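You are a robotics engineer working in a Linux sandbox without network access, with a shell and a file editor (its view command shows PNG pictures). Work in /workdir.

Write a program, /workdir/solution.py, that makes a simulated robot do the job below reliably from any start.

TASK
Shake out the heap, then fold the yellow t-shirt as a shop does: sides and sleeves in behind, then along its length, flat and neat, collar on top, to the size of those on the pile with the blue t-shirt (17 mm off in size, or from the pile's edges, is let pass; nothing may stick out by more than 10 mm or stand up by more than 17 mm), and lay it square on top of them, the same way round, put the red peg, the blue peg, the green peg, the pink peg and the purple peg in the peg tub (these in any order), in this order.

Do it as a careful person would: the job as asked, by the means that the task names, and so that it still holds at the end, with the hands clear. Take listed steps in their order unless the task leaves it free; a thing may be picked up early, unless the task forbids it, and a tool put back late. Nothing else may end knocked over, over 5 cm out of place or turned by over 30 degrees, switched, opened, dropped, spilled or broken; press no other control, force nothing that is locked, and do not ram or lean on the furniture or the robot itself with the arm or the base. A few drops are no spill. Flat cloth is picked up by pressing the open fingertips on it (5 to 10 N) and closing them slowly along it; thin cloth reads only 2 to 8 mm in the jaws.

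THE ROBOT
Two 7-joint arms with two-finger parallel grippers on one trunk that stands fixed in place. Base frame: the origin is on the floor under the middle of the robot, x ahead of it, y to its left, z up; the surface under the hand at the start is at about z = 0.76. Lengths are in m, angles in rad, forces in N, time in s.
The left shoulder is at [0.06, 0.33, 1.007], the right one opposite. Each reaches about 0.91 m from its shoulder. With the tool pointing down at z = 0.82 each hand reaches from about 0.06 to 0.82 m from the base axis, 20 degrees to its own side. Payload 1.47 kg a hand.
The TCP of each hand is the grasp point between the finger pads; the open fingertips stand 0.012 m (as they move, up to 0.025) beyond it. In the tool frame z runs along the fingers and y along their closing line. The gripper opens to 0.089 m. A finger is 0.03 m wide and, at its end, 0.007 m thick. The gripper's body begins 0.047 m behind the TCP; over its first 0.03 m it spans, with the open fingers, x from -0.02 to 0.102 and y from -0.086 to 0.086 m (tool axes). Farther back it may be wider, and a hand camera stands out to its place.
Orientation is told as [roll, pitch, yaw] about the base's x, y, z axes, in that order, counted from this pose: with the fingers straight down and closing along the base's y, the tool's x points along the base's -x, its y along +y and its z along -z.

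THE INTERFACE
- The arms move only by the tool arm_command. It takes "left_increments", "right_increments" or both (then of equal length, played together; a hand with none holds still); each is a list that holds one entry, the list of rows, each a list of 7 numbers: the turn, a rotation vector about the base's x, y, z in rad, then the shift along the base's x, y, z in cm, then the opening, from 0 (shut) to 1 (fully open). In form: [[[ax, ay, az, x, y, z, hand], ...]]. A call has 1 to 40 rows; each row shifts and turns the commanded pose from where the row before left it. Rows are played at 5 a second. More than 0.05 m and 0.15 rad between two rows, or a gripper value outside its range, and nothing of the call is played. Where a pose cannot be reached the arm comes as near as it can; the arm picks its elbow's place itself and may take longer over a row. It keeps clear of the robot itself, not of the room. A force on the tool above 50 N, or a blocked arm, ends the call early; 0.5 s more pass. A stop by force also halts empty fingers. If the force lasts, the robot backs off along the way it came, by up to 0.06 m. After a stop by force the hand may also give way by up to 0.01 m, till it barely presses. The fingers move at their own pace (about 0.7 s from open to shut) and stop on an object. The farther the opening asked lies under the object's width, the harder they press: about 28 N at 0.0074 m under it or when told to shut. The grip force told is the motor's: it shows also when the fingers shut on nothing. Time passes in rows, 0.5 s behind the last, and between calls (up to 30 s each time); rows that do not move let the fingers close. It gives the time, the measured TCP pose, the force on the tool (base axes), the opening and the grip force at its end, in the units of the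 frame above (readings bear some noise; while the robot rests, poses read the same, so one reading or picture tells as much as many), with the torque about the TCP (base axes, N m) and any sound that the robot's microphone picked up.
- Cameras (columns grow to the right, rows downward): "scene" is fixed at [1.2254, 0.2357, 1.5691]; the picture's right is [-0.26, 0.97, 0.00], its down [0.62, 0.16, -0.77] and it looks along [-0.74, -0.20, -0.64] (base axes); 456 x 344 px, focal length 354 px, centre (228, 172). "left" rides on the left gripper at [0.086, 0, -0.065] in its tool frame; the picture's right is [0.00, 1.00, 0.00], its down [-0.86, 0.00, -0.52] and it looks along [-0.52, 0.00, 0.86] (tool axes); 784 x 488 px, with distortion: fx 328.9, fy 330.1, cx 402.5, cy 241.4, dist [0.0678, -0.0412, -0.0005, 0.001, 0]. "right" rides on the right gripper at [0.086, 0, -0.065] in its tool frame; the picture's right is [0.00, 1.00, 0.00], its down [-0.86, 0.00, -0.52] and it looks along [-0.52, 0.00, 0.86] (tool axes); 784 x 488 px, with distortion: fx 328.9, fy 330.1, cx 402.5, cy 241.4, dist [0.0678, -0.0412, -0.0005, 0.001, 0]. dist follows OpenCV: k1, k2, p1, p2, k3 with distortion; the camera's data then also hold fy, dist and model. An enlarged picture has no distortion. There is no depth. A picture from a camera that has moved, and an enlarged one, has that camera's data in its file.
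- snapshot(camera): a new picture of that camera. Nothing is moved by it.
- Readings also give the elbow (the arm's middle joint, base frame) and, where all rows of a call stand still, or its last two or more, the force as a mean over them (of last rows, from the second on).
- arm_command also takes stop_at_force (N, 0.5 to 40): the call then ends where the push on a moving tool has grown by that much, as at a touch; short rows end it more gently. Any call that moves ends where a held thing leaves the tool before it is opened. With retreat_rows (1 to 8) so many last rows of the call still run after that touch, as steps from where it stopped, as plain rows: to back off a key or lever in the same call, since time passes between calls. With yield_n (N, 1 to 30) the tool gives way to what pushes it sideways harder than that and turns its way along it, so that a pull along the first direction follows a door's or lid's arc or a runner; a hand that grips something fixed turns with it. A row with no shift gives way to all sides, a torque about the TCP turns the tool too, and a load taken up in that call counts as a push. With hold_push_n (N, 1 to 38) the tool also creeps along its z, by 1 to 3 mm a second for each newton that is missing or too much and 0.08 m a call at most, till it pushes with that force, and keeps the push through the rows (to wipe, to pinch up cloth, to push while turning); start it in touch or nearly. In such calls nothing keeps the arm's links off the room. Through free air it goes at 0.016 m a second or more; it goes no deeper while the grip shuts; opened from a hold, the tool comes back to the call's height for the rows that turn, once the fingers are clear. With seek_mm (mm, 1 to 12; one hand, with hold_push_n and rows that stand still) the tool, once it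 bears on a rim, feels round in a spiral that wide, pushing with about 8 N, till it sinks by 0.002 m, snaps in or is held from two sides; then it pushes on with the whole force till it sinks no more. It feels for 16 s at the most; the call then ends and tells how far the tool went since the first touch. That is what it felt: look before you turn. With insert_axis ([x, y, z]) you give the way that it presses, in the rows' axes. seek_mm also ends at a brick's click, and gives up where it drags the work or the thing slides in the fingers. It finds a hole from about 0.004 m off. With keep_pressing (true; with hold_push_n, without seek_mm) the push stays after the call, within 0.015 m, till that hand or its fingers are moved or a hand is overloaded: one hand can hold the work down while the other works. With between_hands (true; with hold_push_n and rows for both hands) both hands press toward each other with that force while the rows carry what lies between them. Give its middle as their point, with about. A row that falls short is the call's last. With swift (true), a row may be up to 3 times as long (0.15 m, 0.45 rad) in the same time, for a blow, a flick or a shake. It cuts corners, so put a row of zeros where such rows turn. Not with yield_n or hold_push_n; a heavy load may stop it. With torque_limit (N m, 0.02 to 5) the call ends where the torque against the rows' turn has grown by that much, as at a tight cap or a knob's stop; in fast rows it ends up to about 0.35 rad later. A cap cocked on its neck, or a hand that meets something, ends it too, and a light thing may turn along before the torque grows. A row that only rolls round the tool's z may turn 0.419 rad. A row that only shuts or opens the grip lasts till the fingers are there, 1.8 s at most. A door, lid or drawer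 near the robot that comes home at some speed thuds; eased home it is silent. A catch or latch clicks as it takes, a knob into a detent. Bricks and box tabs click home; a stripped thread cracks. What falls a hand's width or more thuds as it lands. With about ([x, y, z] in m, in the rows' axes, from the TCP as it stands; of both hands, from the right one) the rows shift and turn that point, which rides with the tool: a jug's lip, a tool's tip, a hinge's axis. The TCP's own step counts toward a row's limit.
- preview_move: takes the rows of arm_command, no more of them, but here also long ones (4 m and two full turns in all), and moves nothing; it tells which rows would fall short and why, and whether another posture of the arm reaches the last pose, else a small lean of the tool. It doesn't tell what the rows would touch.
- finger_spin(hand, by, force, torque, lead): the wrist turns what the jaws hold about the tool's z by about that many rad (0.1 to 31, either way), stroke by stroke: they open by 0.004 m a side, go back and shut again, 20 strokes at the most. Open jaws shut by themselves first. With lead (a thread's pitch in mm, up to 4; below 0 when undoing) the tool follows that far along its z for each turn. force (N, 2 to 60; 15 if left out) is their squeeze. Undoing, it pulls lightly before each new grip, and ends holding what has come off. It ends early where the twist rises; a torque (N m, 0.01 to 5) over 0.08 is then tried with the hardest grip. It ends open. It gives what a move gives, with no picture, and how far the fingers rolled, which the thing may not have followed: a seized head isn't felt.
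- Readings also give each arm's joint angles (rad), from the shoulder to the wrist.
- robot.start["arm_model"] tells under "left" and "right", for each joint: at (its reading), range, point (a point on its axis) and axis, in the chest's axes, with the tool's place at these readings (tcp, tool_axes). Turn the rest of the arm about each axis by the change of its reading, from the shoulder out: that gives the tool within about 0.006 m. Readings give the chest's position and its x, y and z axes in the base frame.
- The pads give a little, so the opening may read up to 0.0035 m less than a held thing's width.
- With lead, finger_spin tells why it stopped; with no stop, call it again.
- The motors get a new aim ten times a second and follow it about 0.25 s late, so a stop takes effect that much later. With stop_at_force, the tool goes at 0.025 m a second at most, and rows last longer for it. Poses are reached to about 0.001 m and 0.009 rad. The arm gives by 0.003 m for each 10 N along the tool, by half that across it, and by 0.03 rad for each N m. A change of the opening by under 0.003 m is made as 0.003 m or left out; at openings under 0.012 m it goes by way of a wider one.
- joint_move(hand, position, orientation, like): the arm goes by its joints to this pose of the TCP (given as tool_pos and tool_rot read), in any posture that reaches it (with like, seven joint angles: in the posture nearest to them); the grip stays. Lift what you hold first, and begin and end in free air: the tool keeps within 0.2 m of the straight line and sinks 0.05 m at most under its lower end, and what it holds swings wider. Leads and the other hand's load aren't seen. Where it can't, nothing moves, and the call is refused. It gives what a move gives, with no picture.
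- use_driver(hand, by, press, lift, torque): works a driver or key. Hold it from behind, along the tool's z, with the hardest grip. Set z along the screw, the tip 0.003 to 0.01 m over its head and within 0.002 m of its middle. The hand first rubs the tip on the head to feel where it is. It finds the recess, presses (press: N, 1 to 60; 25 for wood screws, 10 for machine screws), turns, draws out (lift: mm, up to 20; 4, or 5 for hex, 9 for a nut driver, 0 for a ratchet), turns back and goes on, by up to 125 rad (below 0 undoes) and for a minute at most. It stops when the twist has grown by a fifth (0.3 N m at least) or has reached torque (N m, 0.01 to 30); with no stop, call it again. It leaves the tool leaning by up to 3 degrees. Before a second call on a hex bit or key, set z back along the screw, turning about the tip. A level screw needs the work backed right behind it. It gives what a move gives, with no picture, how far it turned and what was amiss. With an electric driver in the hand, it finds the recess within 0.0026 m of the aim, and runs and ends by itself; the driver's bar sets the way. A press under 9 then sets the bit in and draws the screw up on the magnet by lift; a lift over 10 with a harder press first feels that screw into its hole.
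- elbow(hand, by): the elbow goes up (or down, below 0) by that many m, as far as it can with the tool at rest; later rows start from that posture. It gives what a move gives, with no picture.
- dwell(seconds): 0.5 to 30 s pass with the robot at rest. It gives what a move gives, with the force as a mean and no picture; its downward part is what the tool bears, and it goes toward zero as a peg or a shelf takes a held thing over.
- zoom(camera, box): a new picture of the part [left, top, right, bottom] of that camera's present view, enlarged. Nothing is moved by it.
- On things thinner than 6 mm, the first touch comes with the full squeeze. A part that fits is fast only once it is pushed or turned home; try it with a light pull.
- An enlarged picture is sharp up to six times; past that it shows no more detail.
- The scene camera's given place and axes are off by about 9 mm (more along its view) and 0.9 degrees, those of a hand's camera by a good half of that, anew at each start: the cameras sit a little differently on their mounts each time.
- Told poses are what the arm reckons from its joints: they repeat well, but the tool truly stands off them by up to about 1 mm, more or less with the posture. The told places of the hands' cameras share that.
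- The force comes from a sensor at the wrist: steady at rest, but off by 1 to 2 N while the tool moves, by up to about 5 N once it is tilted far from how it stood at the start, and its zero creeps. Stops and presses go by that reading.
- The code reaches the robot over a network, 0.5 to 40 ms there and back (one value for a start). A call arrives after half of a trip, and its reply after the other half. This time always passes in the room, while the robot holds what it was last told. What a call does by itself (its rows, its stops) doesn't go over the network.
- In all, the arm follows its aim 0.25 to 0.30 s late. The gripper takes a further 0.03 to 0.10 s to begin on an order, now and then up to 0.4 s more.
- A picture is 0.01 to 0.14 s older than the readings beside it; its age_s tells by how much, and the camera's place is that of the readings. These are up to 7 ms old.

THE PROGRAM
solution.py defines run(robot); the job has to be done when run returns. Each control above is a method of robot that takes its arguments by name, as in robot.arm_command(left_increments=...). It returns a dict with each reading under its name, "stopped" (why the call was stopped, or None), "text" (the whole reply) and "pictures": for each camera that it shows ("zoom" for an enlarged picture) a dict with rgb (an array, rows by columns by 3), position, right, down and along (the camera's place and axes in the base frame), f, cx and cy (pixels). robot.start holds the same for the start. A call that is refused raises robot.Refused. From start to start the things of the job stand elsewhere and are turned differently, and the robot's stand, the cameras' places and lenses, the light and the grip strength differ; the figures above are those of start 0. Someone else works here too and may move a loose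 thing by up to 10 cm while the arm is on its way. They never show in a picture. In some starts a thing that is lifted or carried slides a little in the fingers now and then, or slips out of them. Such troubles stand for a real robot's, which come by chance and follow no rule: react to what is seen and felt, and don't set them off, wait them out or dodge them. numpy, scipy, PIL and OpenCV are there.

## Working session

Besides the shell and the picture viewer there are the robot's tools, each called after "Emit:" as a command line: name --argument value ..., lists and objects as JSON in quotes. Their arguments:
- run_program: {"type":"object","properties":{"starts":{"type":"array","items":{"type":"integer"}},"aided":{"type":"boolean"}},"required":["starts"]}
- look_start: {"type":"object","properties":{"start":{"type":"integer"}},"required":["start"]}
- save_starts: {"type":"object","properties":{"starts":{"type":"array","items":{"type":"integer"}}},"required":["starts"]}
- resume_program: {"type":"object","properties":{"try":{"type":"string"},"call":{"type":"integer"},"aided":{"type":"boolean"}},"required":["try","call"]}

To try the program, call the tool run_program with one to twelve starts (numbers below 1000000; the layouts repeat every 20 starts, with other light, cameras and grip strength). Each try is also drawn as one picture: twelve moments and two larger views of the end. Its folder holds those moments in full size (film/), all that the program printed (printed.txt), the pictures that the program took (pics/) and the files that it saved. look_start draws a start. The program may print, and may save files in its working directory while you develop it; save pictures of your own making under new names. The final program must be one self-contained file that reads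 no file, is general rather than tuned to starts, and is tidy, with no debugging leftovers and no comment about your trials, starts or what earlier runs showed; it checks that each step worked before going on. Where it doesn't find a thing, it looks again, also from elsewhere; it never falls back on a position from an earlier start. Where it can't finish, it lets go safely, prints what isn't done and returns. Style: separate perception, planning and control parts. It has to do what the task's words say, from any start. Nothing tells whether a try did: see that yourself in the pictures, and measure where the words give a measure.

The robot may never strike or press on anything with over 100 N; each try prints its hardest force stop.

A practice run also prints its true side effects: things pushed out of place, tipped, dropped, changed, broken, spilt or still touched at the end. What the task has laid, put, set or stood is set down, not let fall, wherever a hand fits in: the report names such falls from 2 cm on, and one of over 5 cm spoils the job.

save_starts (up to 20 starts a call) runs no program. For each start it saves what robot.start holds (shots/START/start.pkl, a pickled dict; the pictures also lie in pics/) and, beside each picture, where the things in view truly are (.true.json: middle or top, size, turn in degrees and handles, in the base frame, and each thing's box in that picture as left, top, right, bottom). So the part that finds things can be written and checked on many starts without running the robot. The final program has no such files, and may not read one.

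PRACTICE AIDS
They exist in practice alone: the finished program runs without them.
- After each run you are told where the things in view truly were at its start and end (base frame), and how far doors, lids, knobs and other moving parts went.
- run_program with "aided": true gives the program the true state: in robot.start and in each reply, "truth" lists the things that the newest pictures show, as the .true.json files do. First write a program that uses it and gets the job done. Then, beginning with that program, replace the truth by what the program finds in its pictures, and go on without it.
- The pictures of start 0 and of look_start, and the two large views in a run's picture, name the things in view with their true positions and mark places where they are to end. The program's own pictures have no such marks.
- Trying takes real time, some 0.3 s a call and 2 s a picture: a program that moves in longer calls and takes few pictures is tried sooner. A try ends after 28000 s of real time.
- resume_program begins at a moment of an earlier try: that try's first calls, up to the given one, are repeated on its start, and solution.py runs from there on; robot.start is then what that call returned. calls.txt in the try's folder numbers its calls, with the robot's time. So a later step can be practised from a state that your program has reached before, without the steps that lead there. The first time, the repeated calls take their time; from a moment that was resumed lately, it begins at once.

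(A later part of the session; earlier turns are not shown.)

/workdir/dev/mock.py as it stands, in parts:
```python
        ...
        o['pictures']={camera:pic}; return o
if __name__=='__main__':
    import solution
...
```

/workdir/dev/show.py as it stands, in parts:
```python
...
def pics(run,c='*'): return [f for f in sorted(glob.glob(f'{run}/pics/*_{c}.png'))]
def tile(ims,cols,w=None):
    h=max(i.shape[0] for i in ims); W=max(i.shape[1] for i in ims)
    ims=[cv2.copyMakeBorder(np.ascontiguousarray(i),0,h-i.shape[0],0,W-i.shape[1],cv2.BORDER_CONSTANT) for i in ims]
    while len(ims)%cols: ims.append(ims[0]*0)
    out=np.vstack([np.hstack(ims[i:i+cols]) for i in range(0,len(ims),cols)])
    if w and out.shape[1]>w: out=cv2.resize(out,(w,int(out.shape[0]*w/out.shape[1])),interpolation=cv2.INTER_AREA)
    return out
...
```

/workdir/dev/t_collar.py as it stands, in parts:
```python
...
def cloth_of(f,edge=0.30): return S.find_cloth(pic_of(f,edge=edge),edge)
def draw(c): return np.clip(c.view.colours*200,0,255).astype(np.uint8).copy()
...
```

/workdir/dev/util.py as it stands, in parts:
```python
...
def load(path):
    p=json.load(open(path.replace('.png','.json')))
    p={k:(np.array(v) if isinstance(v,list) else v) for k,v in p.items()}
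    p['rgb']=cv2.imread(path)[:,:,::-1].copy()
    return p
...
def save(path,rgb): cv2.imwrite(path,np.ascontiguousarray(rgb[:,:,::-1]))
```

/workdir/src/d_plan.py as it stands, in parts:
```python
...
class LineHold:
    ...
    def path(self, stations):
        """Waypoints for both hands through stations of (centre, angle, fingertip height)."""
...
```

```bash
cd /workdir; cat > /tmp/v.py <<'E'
import sys; sys.path.insert(0,'/workdir')
from dev.vv import *
import re
ims=[]
for n in (120,123,124,125,127,128,129,133,134):
    r=f'/workdir/runs/017_start{n}'
    k=int(re.search(r'#(\d+) .*MISFIT',open(r+'/notes.txt').read()).group(1))
    fs=[f for f in pics(r,'right')]
    # last picture taken at or before call k
    print(n,k,[os.path.basename(f) for f in pics(r) if abs(int(os.path.basename(f)[:3])-k)<3][:8])
E
python3 /tmp/v.py; ls runs/017_start125/pics | head -70 | tr '\n' ' '; head -c 1500 runs/017_start125/calls.txt
```

```text
120 187 ['189_scene.png']
123 96 []
124 92 ['092_right.png', '094_right.png']
125 177 ['178_scene.png']
127 161 []
128 189 []
129 90 ['091_left.png']
133 262 []
134 160 ['159_scene.png']
000_left.json 000_left.png 000_right.json 000_right.png 000_scene.json 000_scene.png 001_left.json 001_left.png 002_right.json 002_right.png 006_left.json 006_left.png 008_right.json 008_right.png 011_left.json 011_left.png 012_right.json 012_right.png 015_left.json 015_left.png 016_right.json 016_right.png 019_right.json 019_right.png 021_right.json 021_right.png 023_right.json 023_right.png 026_right.json 026_right.png 028_left.json 028_left.png 038_right.json 038_right.png 040_right.json 040_right.png 043_right.json 043_right.png 053_left.json 053_left.png 067_left.json 067_left.png 082_left.json 082_left.png 091_right.json 091_right.png 094_right.json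 094_right.png 096_right.json 096_right.png 106_left.json 106_left.png 114_right.json 114_right.png 116_right.json 116_right.png 119_right.json 119_right.png 128_left.json 128_left.png 137_right.json 137_right.png 139_right.json 139_right.png 141_right.json 141_right.png 150_left.json 150_left.png 158_right.json 158_right.png 1 0.1 s snapshot
2 0.2 s snapshot
3 1.1 s arm_command
4 5.1 s arm_command
5 5.2 s snapshot
6 6.2 s elbow
7 6.2 s snapshot
8 7.5 s elbow
9 10.1 s arm_command
10 10.1 s snapshot
11 10.2 s snapshot
12 12.8 s arm_command
13 12.8 s snapshot
14 12.9 s snapshot
15 18.8 s arm_command
16 18.8 s snapshot
17 20.4 s arm_command
18 20.4 s snapshot
19 22.9 s arm_command
20 22.9 s snapshot
21 24.9 s arm_command
22 24.9 s snapshot
23 27.1 s arm_command
24 27.1 s snapshot
25 30.4 s joint_move
26 31.1 s arm_command
27 33.6 s arm_command
28 42.0 s arm_command
29 44.5 s arm_command
30 48.5 s arm_command
31 48.5 s snapshot
32 51.1 s arm_command
33 51.2 s snapshot
34 54.0 s arm_command
35 54.0 s snapshot
36 56.1 s arm_command
37 57.7 s arm_command
38 61.4 s arm_command
39 63.6 s arm_command
40 67.1 s arm_command
41 68.3 s arm_command
42 72.0 s arm_command
43 72.1 s snapshot
44 77.0 s arm_command
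45 86.1 s arm_command
46 90.1 s arm_command
47 92.3 s arm_command
48 94.3 s arm_command
49 99.2 s arm_command
50 102.0 s arm_command
51 107.1 s arm_command
52 107.1 s snapshot
53 112.5 s arm_command
54 117.1 s arm_command
55 121.7 s arm_command
56 122.6 s elbow
57 123.3 s arm_command
58 125.7 s arm_command
59 127.7 s arm_command
60 132.7 s arm_command
61 135.4 s arm_command
62 140.5 s arm_command
63 140.5 s snapshot
64 144.3 s joint_move
65 145.0 s arm_command
66 148.0 s arm_command
67 157.9 s arm_command
68 160.5 s arm_command
69 164.4 s arm_command
70 164.5 s snapshot
71 167.1 s arm_command
72 167.1 s sn
```

```bash
cd /workdir; cat > dev/idx.py <<'E'
import sys,re,json,functools; sys.path.insert(0,'/workdir')
from dev.vv import *
@functools.lru_cache(None)
def index(r):
    """call number -> picture file, for snapshots and zooms"""
    calls=[l.split() for l in open(r+'/calls.txt')]
    ns=[int(c[0]) for c in calls if c[3] in ('snapshot','zoom')]
    fs=[f for f in pics(r) if not os.path.basename(f).startswith('000')]
    if len(ns)!=len(fs): print('mismatch',r,len(ns),len(fs))
    return dict(zip(ns,fs))
def marks(r,word):
    return [(int(m.group(1)),m.group(2)) for m in re.finditer(r'#(\d+) \[[^\]]*\] +('+word+r'.*)',open(r+'/notes.txt').read())]
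def at(r,n):
    ix=index(r); return ix[max(k for k in ix if k<=n)]
def runs(tag): return sorted(glob.glob(f'/workdir/runs/{tag}_*'))
E
cat > /tmp/v.py <<'E'
import sys; sys.path.insert(0,'/workdir')
from dev.idx import *
ims=[]
for r in runs('017'):
    for n,t in marks(r,'MISFIT')[:1]:
        f=at(r,n); im=load(f)['rgb'][70:420,230:580]; ims.append(lab(cv2.resize(im,None,fx=1.5,fy=1.5,interpolation=cv2.INTER_CUBIC),r[-3:]+' '+t[6:])); print(f)
save('/tmp/a.png',tile(ims,3,1700))
E
rm -f /tmp/a.png; python3 /tmp/v.py
```

```text
/workdir/runs/017_start120/pics/225_right.png
/workdir/runs/017_start123/pics/120_right.png
/workdir/runs/017_start124/pics/117_right.png
/workdir/runs/017_start125/pics/215_right.png
/workdir/runs/017_start127/pics/195_right.png
/workdir/runs/017_start128/pics/226_right.png
/workdir/runs/017_start129/pics/115_right.png
/workdir/runs/017_start133/pics/308_right.png
/workdir/runs/017_start134/pics/196_right.png
```

View /tmp/a.png

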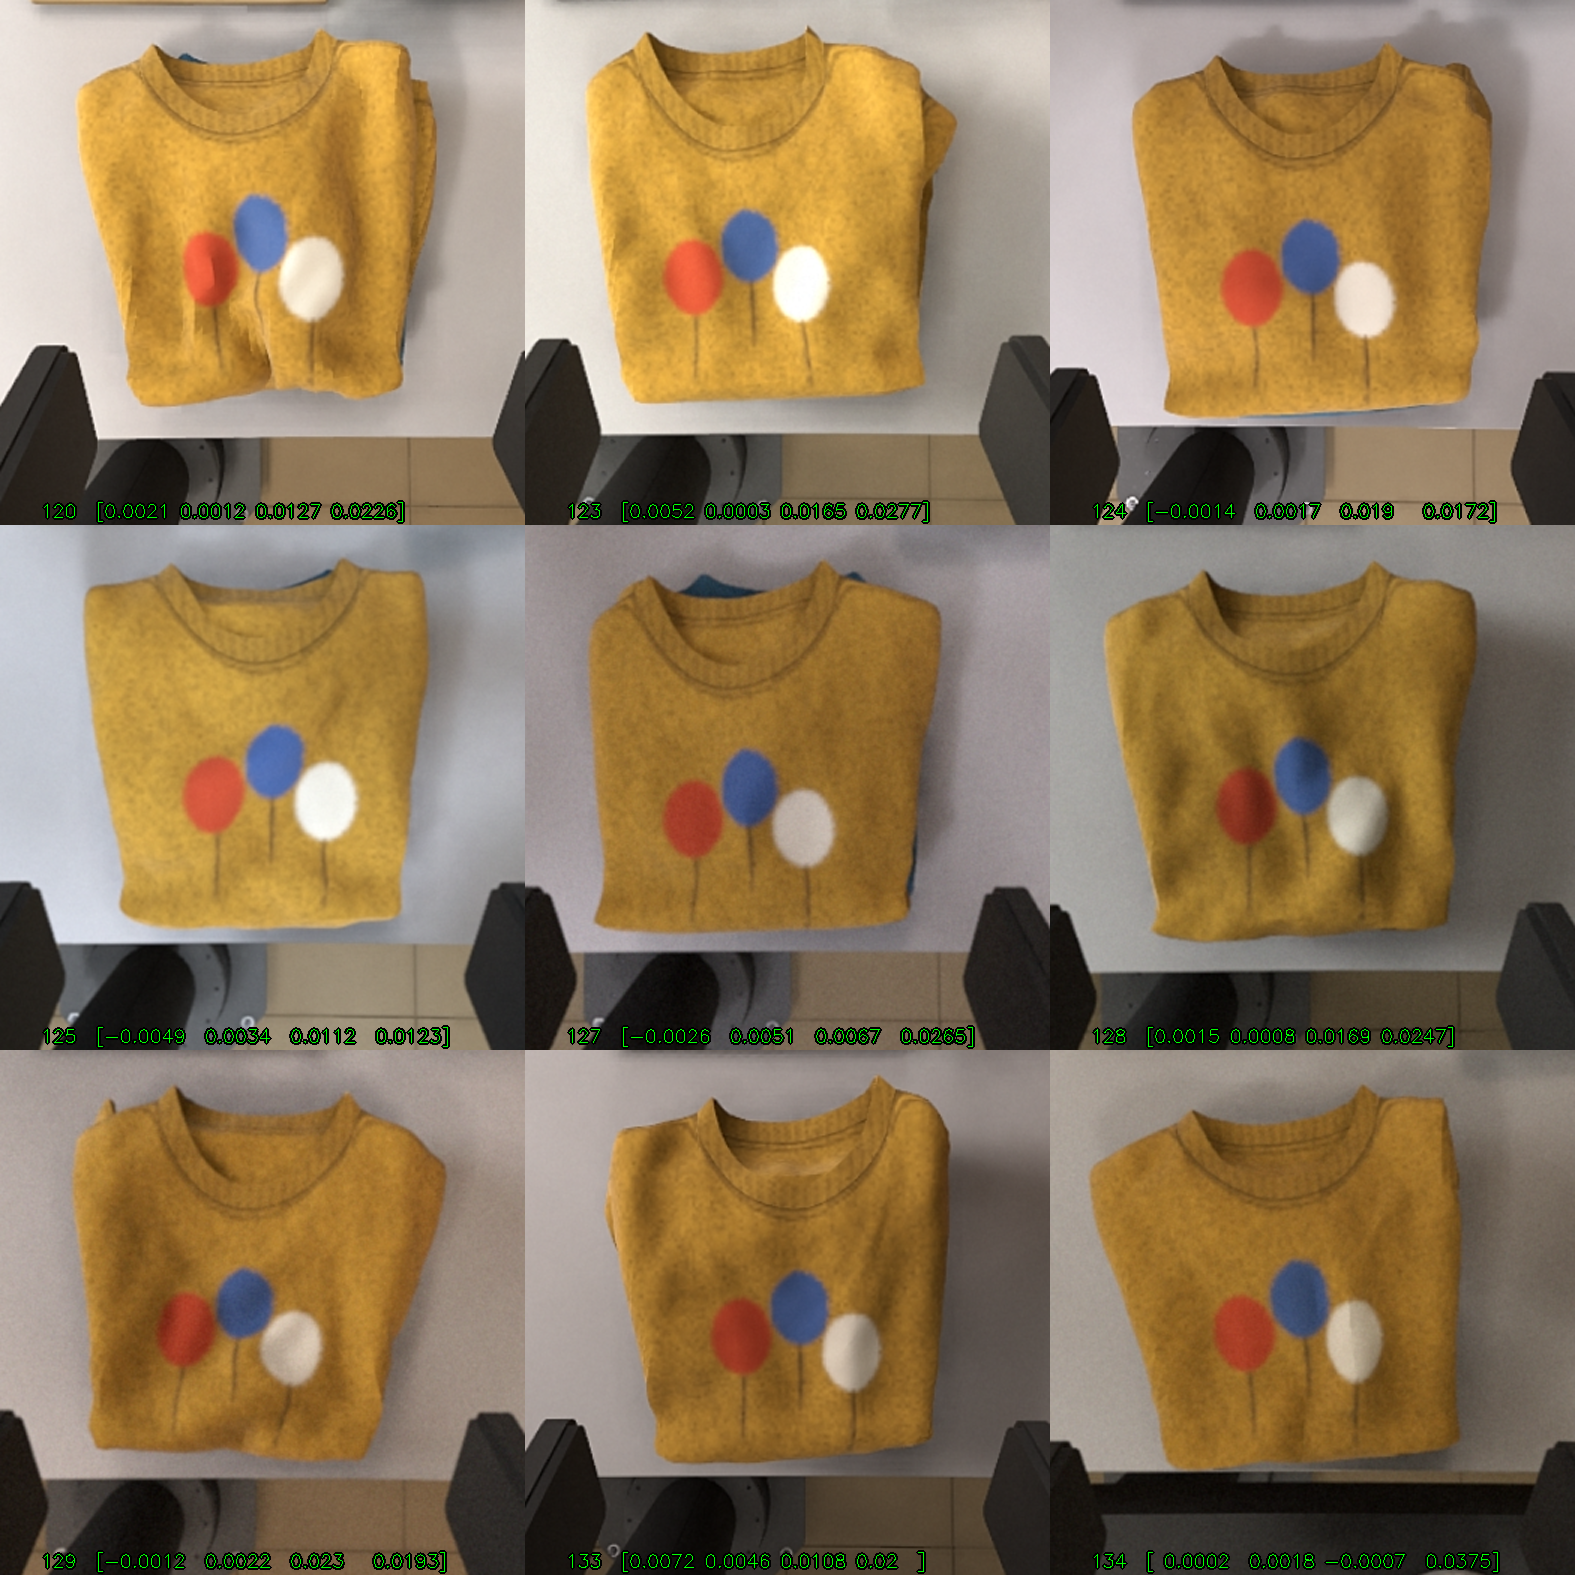

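```bash
cd /workdir; cat > /tmp/v.py <<'E'
import sys; sys.path.insert(0,'/workdir')
from dev.idx import *
ims=[]
for r in runs('017'):
    T={}
    for l in open(r+'/truth.jsonl'):
        d=json.loads(l); T[d['n']]=d
    for n,t in marks(r,'MISFIT')[:1]:
        k=max(x for x in T if x<=n)
        for th in T[k]['truth']:
            if 'shirt' in th['name'] or 'pile' in th['name']: print(r[-3:],{a:b for a,b in th.items() if a!='box'})
        ix=index(r)
        for j in sorted(ix):
            if n<j<=n+3: 
                im=load(ix[j])['rgb']; print(ix[j],im.shape); ims.append(raw(ix[j],560))
save('/tmp/a.png',tile(ims,3,1700))
E
rm -f /tmp/a.png; python3 /tmp/v.py
```

```text
120 {'name': 'yellow t-shirt', 'centre': [0.445, -0.221, 0.818], 'corners': [[0.343, -0.15, 0.823], [0.355, -0.3, 0.831], [0.534, -0.323, 0.813], [0.532, -0.111, 0.813]], 'top_z': 0.849, 'own_corners': [[0.538, -0.152, 0.805], [0.538, -0.304, 0.807], [0.492, -0.235, 0.819], [0.487, -0.218, 0.812]], 'lies_open': 0.28, 'neck': [0.55, -0.209, 0.803]}
120 {'name': 'folded blue t-shirt', 'centre': [0.455, -0.226, 0.791], 'size': [0.189, 0.229, 0.021], 'yaw': -89.0, 'tilt': 0, 'foot_top_z': [0.781, 0.802]}
120 {'name': 'folded white t-shirt', 'centre': [0.465, -0.222, 0.77], 'size': [0.189, 0.229, 0.021], 'yaw': -91.0, 'tilt': 0, 'foot_top_z': [0.758, 0.782]}
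/workdir/runs/017_start120/pics/226_zoom.png (344, 456, 3)
123 {'name': 'yellow t-shirt', 'centre': [0.445, -0.216, 0.814], 'corners': [[0.353, -0.127, 0.816], [0.354, -0.309, 0.827], [0.539, -0.304, 0.826], [0.535, -0.101, 0.803]], 'top_z': 0.842, 'own_corners': [[0.553, -0.144, 0.803], [0.533, -0.287, 0.811], [0.504, -0.242, 0.809], [0.49, -0.23, 0.815]], 'lies_open': 0.29, 'neck': [0.558, -0.196, 0.803]}
123 {'name': 'folded blue t-shirt', 'centre': [0.455, -0.226, 0.791], 'size': [0.189, 0.229, 0.021], 'yaw': -89.0, 'tilt': 0, 'foot_top_z': [0.781, 0.802]}
123 {'name': 'folded white t-shirt', 'centre': [0.465, -0.222, 0.77], 'size': [0.189, 0.229, 0.021], 'yaw': -91.0, 'tilt': 0, 'foot_top_z': [0.758, 0.782]}
/workdir/runs/017_start123/pics/121_zoom.png (344, 456, 3)
124 {'name': 'yellow t-shirt', 'centre': [0.431, -0.202, 0.815], 'corners': [[0.331, -0.112, 0.821], [0.341, -0.295, 0.813], [0.538, -0.3, 0.799], [0.519, -0.091, 0.807]], 'top_z': 0.837, 'own_corners': [[0.53, -0.132, 0.805], [0.542, -0.294, 0.808], [0.483, -0.197, 0.822], [0.46, -0.217, 0.81]], 'lies_open': 0.29, 'neck': [0.537, -0.195, 0.805]}
124 {'name': 'folded blue t-shirt', 'centre': [0.43, -0.203, 0.791], 'size': [0.189, 0.229, 0.021], 'yaw': -87.0, 'tilt': 0, 'foot_top_z': [0.781, 0.802]}
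124 {'name': 'folded white t-shirt', 'centre': [0.442, -0.197, 0.77], 'size': [0.189, 0.229, 0.021], 'yaw': -89.0, 'tilt': 0, 'foot_top_z': [0.758, 0.782]}
/workdir/runs/017_start124/pics/118_zoom.png (344, 456, 3)
125 {'name': 'yellow t-shirt', 'centre': [0.433, -0.219, 0.816], 'corners': [[0.338, -0.139, 0.815], [0.34, -0.301, 0.825], [0.535, -0.315, 0.817], [0.522, -0.12, 0.826]], 'top_z': 0.838, 'own_corners': [[0.531, -0.162, 0.808], [0.517, -0.282, 0.814], [0.498, -0.192, 0.815], [0.481, -0.234, 0.816]], 'lies_open': 0.26, 'neck': [0.534, -0.22, 0.805]}
125 {'name': 'folded blue t-shirt', 'centre': [0.442, -0.221, 0.791], 'size': [0.189, 0.229, 0.021], 'yaw': -88.0, 'tilt': 0, 'foot_top_z': [0.781, 0.802]}
125 {'name': 'folded white t-shirt', 'centre': [0.452, -0.216, 0.77], 'size': [0.189, 0.229, 0.021], 'yaw': -91.0, 'tilt': 0, 'foot_top_z': [0.758, 0.782]}
/workdir/runs/017_start125/pics/216_zoom.png (344, 456, 3)
/workdir/runs/017_start125/pics/218_left.png (488, 784, 3)
127 {'name': 'yellow t-shirt', 'centre': [0.435, -0.2, 0.814], 'corners': [[0.341, -0.107, 0.817], [0.342, -0.29, 0.818], [0.526, -0.311, 0.821], [0.539, -0.109, 0.777]], 'top_z': 0.84, 'own_corners': [[0.547, -0.131, 0.811], [0.539, -0.262, 0.805], [0.487, -0.21, 0.818], [0.462, -0.218, 0.824]], 'lies_open': 0.29, 'neck': [0.537, -0.192, 0.809]}
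127 {'name': 'folded blue t-shirt', 'centre': [0.451, -0.219, 0.791], 'size': [0.189, 0.229, 0.021], 'yaw': -90.0, 'tilt': 0, 'foot_top_z': [0.781, 0.802]}
127 {'name': 'folded white t-shirt', 'centre': [0.461, -0.216, 0.77], 'size': [0.189, 0.229, 0.021], 'yaw': -92.0, 'tilt': 0, 'foot_top_z': [0.758, 0.782]}
/workdir/runs/017_start127/pics/196_zoom.png (344, 456, 3)
/workdir/runs/017_start127/pics/198_left.png (488, 784, 3)
128 {'name': 'yellow t-shirt', 'centre': [0.448, -0.219, 0.814], 'corners': [[0.347, -0.138, 0.814], [0.353, -0.31, 0.822], [0.546, -0.326, 0.818], [0.53, -0.105, 0.807]], 'top_z': 0.834, 'own_corners': [[0.546, -0.142, 0.806], [0.545, -0.281, 0.808], [0.509, -0.201, 0.822], [0.483, -0.221, 0.82]], 'lies_open': 0.29, 'neck': [0.552, -0.218, 0.803]}
128 {'name': 'folded blue t-shirt', 'centre': [0.453, -0.226, 0.791], 'size': [0.189, 0.229, 0.021], 'yaw': -89.0, 'tilt': 0, 'foot_top_z': [0.781, 0.802]}
128 {'name': 'folded white t-shirt', 'centre': [0.463, -0.222, 0.77], 'size': [0.189, 0.229, 0.021], 'yaw': -91.0, 'tilt': 0, 'foot_top_z': [0.758, 0.782]}
/workdir/runs/017_start128/pics/227_zoom.png (344, 456, 3)
/workdir/runs/017_start128/pics/230_left.png (488, 784, 3)
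129 {'name': 'yellow t-shirt', 'centre': [0.437, -0.213, 0.813], 'corners': [[0.336, -0.284, 0.82], [0.51, -0.334, 0.814], [0.542, -0.115, 0.785], [0.341, -0.129, 0.828]], 'top_z': 0.837, 'own_corners': [[0.551, -0.129, 0.808], [0.534, -0.299, 0.812], [0.496, -0.213, 0.807], [0.489, -0.242, 0.814]], 'lies_open': 0.29, 'neck': [0.542, -0.222, 0.805]}
129 {'name': 'folded blue t-shirt', 'centre': [0.446, -0.219, 0.791], 'size': [0.189, 0.229, 0.021], 'yaw': -94.0, 'tilt': 0, 'foot_top_z': [0.781, 0.802]}
129 {'name': 'folded white t-shirt', 'centre': [0.456, -0.219, 0.77], 'size': [0.189, 0.229, 0.021], 'yaw': -96.0, 'tilt': 0, 'foot_top_z': [0.758, 0.782]}
/workdir/runs/017_start129/pics/116_zoom.png (344, 456, 3)
133 {'name': 'yellow t-shirt', 'centre': [0.435, -0.181, 0.818], 'corners': [[0.332, -0.108, 0.816], [0.35, -0.271, 0.824], [0.54, -0.264, 0.84], [0.518, -0.071, 0.801]], 'top_z': 0.844, 'own_corners': [[0.53, -0.115, 0.803], [0.535, -0.257, 0.812], [0.484, -0.158, 0.819], [0.479, -0.198, 0.807]], 'lies_open': 0.28, 'neck': [0.54, -0.19, 0.809]}
133 {'name': 'folded blue t-shirt', 'centre': [0.446, -0.185, 0.791], 'size': [0.189, 0.229, 0.021], 'yaw': -88.0, 'tilt': 0, 'foot_top_z': [0.781, 0.802]}
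133 {'name': 'folded white t-shirt', 'centre': [0.456, -0.181, 0.77], 'size': [0.189, 0.229, 0.021], 'yaw': -91.0, 'tilt': 0, 'foot_top_z': [0.758, 0.782]}
/workdir/runs/017_start133/pics/309_zoom.png (344, 456, 3)
134 {'name': 'yellow t-shirt', 'centre': [0.327, -0.215, 0.816], 'corners': [[0.224, -0.146, 0.823], [0.241, -0.313, 0.82], [0.434, -0.3, 0.83], [0.401, -0.093, 0.809]], 'top_z': 0.841, 'own_corners': [[0.43, -0.145, 0.802], [0.427, -0.291, 0.812], [0.349, -0.211, 0.821], [0.392, -0.22, 0.819]], 'lies_open': 0.28, 'neck': [0.43, -0.208, 0.803]}
134 {'name': 'folded blue t-shirt', 'centre': [0.33, -0.227, 0.791], 'size': [0.189, 0.229, 0.021], 'yaw': -87.0, 'tilt': 0, 'foot_top_z': [0.781, 0.802]}
134 {'name': 'folded white t-shirt', 'centre': [0.342, -0.221, 0.77], 'size': [0.189, 0.229, 0.021], 'yaw': -89.0, 'tilt': 0, 'foot_top_z': [0.758, 0.782]}
/workdir/runs/017_start134/pics/197_zoom.png (344, 456, 3)
```

View /tmp/a.png

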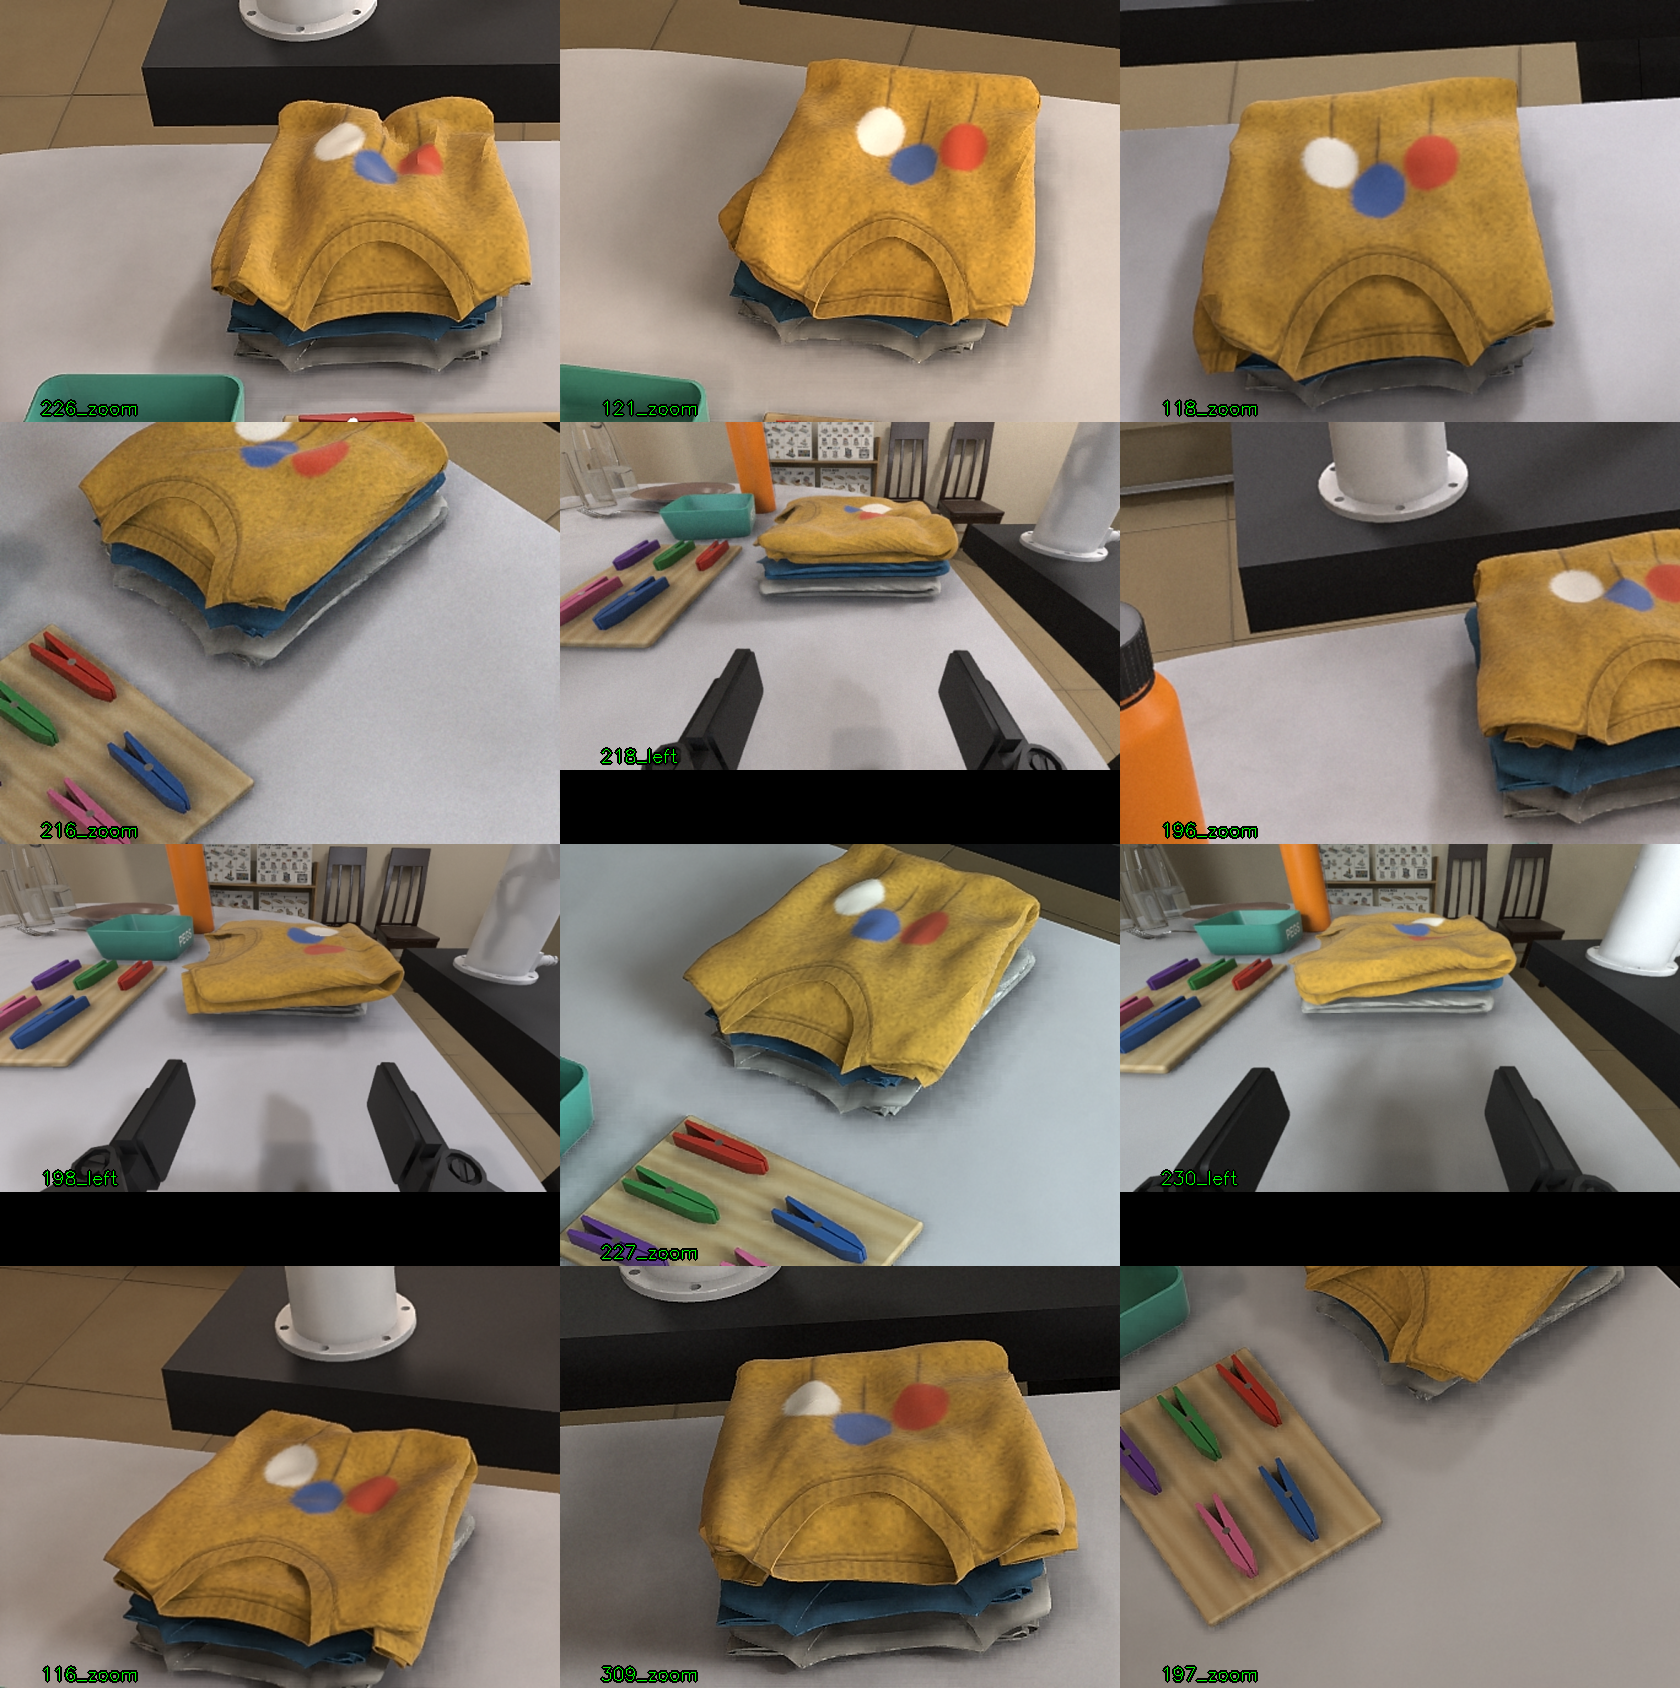

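```bash
cd /workdir; cat > dev/states.py <<'E'
import sys; sys.path.insert(0,'/workdir')
from dev.idx import *
from dev.t_collar import *
def states(r):
    """(call, file, state text, following notes) of each look"""
    txt=[l for l in open(r+'/notes.txt') if '   . ' not in l and '   T ' not in l]
    out=[]
    for l in txt:
        m=re.match(r'#(\d+) \[[^\]]*\] +(.*)',l)
        if not m: continue
        if m.group(2).startswith('STATE'): out.append([int(m.group(1)),at(r,int(m.group(1))),m.group(2),[]])
        elif out: out[-1][3].append(m.group(2))
    return out
def edge_of(r): return float(marks(r,'SURVEY')[0][1].split()[1])
def kind(s):
    for l in s[3]:
        if l.startswith('HANG'): return 'shake'
        if l.startswith('TAKE'): return l.split()[1]
    return '-'
def nums(l): return [float(x) for x in re.findall(r'-?\d+\.\d*(?:e-?\d+)?',l)]
def thumb(r,s,k=0.42,y=(-0.12,0.56)):
    e=edge_of(r); c=cloth_of(s[1],e); im=draw(c); ex=''
    for l in s[3]:
        if l.startswith('HANG'): cv2.circle(im,px(c,nums(l)[:2]),9,(255,0,0),3)
        if l.startswith('TAKE'):
            v=nums(l); cv2.circle(im,px(c,v[:2]),9,(255,0,0),3); cv2.circle(im,px(c,v[2:4]),9,(0,0,255),3)
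        if l.startswith('length'): ex=' L%d'%(nums(l)[0]*1000)
    return fin(c,im,f"{r[-3:]}#{s[0]} {kind(s)}{ex}",k,y)
if __name__=='__main__':
    tag=sys.argv[1]; ims=[]; N=int(sys.argv[2])
    for r in runs(tag):
        if len(sys.argv)>3 and r[-3:] not in sys.argv[3:]: continue
        row=[]
        for s in states(r)[:N]:
            try: row.append(thumb(r,s,1900/N/680))
            except S.Trouble as e: print(e)
        ims+=row+[row[0]*0]*(N-len(row))
    save('/tmp/a.png',tile(ims,N,1950))
E
rm -f /tmp/a.png; python3 dev/states.py 017 8 120 122 125 126 127 128 133 134
```

```text
(no output)
```

View /tmp/a.png

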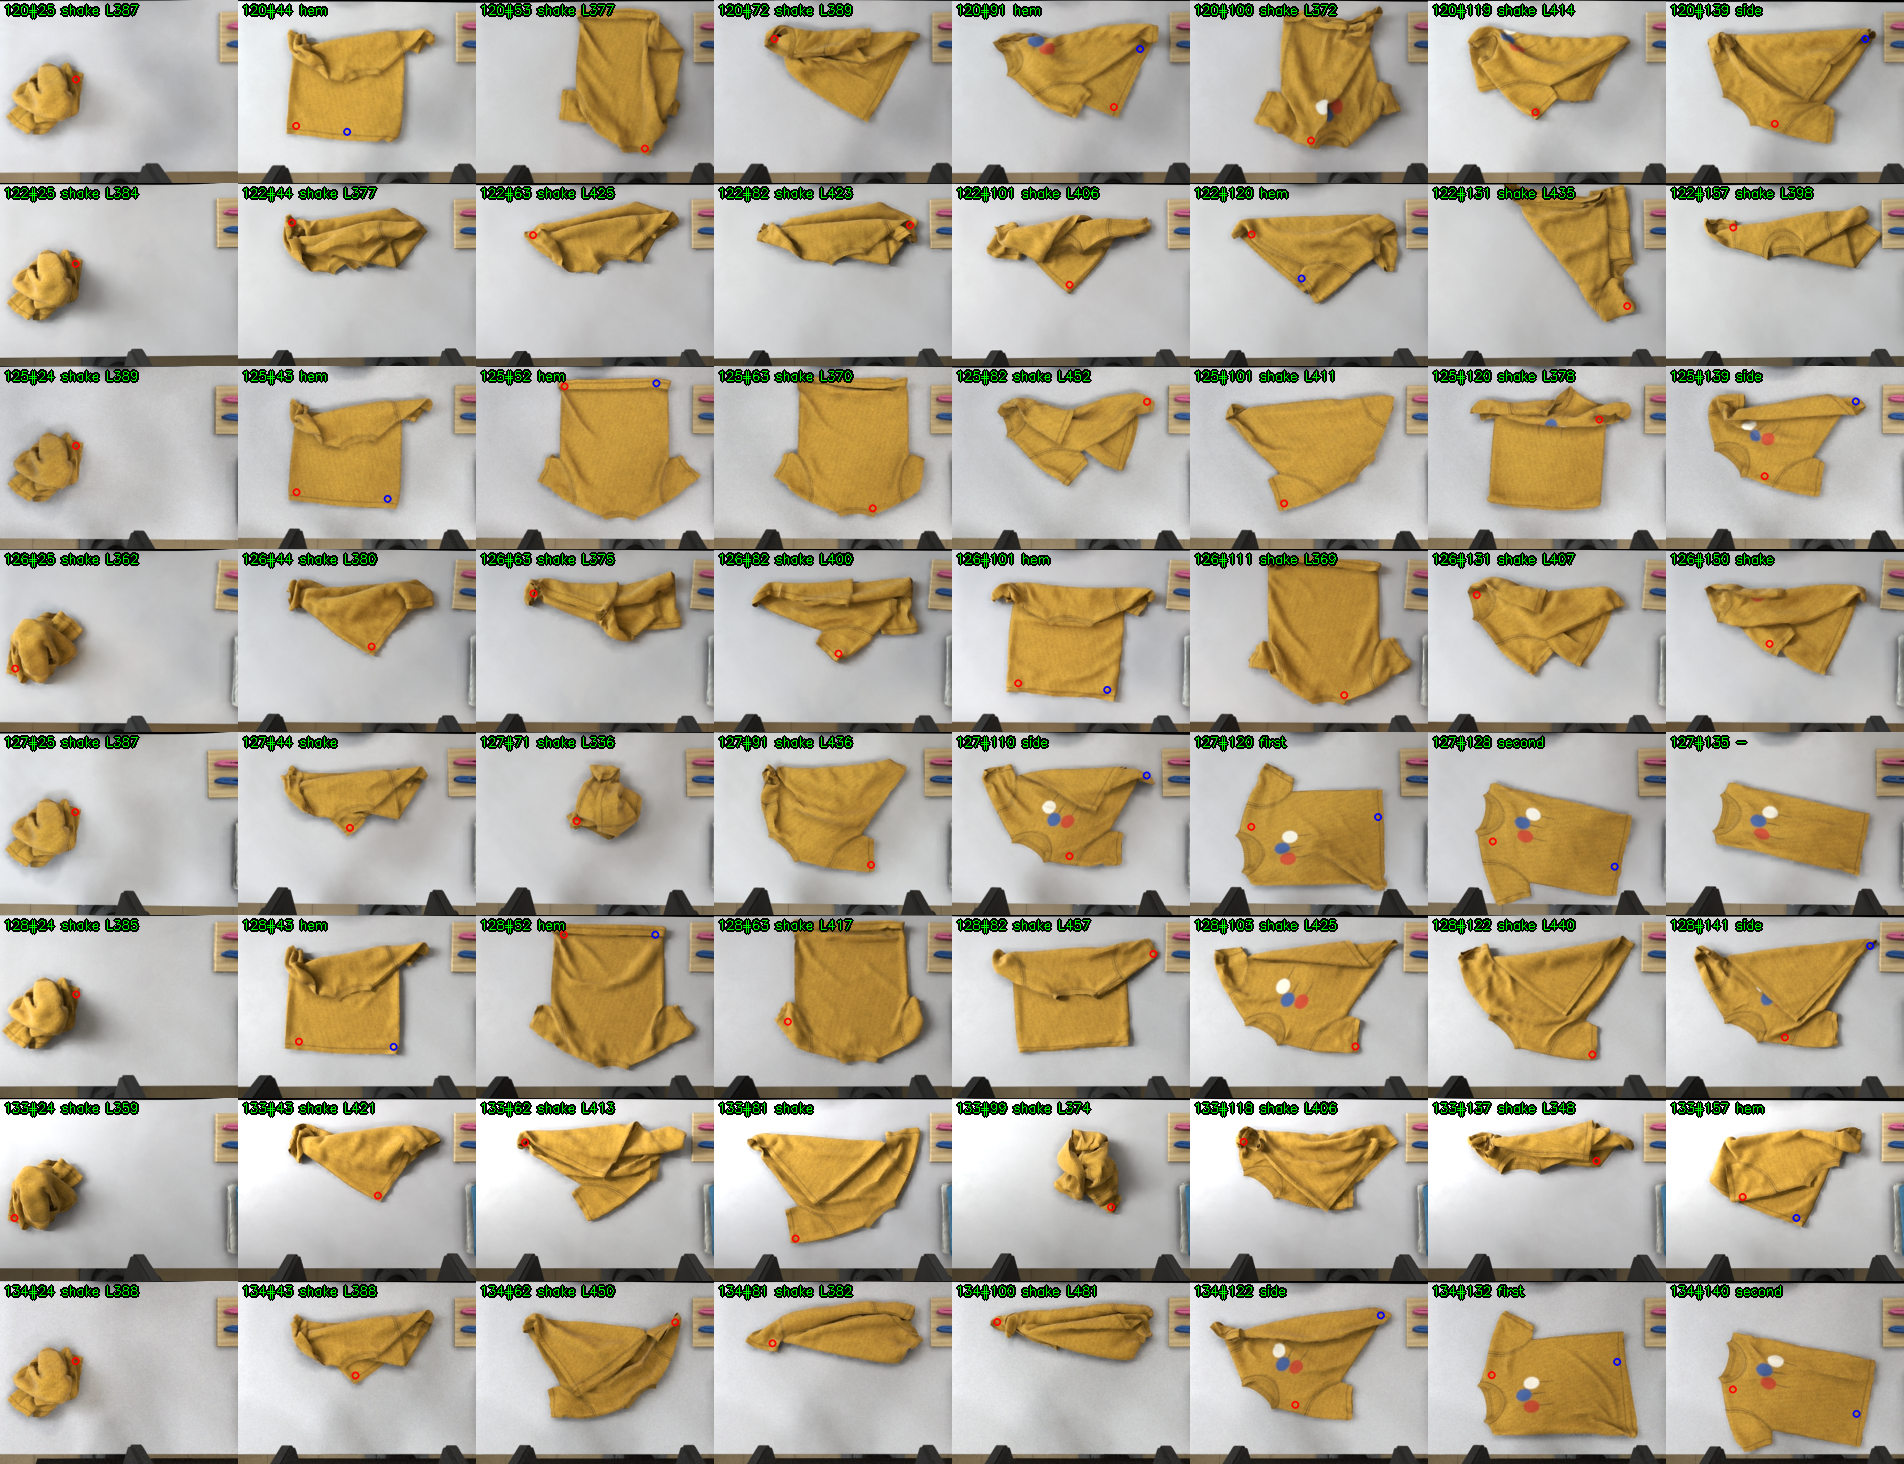

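```bash
cd /workdir; cat > /tmp/v.py <<'E'
import sys; sys.path.insert(0,'/workdir')
from dev.states import *
ims=[]
for r in runs('017'):
    for n,t in marks(r,'MISFIT')[:1]:
        k=[m for m,_ in marks(r,'gaps ') if m<n][-1]
        s=[s for s in states(r) if s[0]<n][-1]
        a=thumb(r,s,0.62,(-0.1,0.5))
        im=load(index(r)[k+1])['rgb']
        ims+=[a,lab(im.copy(),r[-3:])]
save('/tmp/a.png',tile(ims,4,1900))
E
rm -f /tmp/a.png; python3 /tmp/v.py
```

```text
(no output)
```

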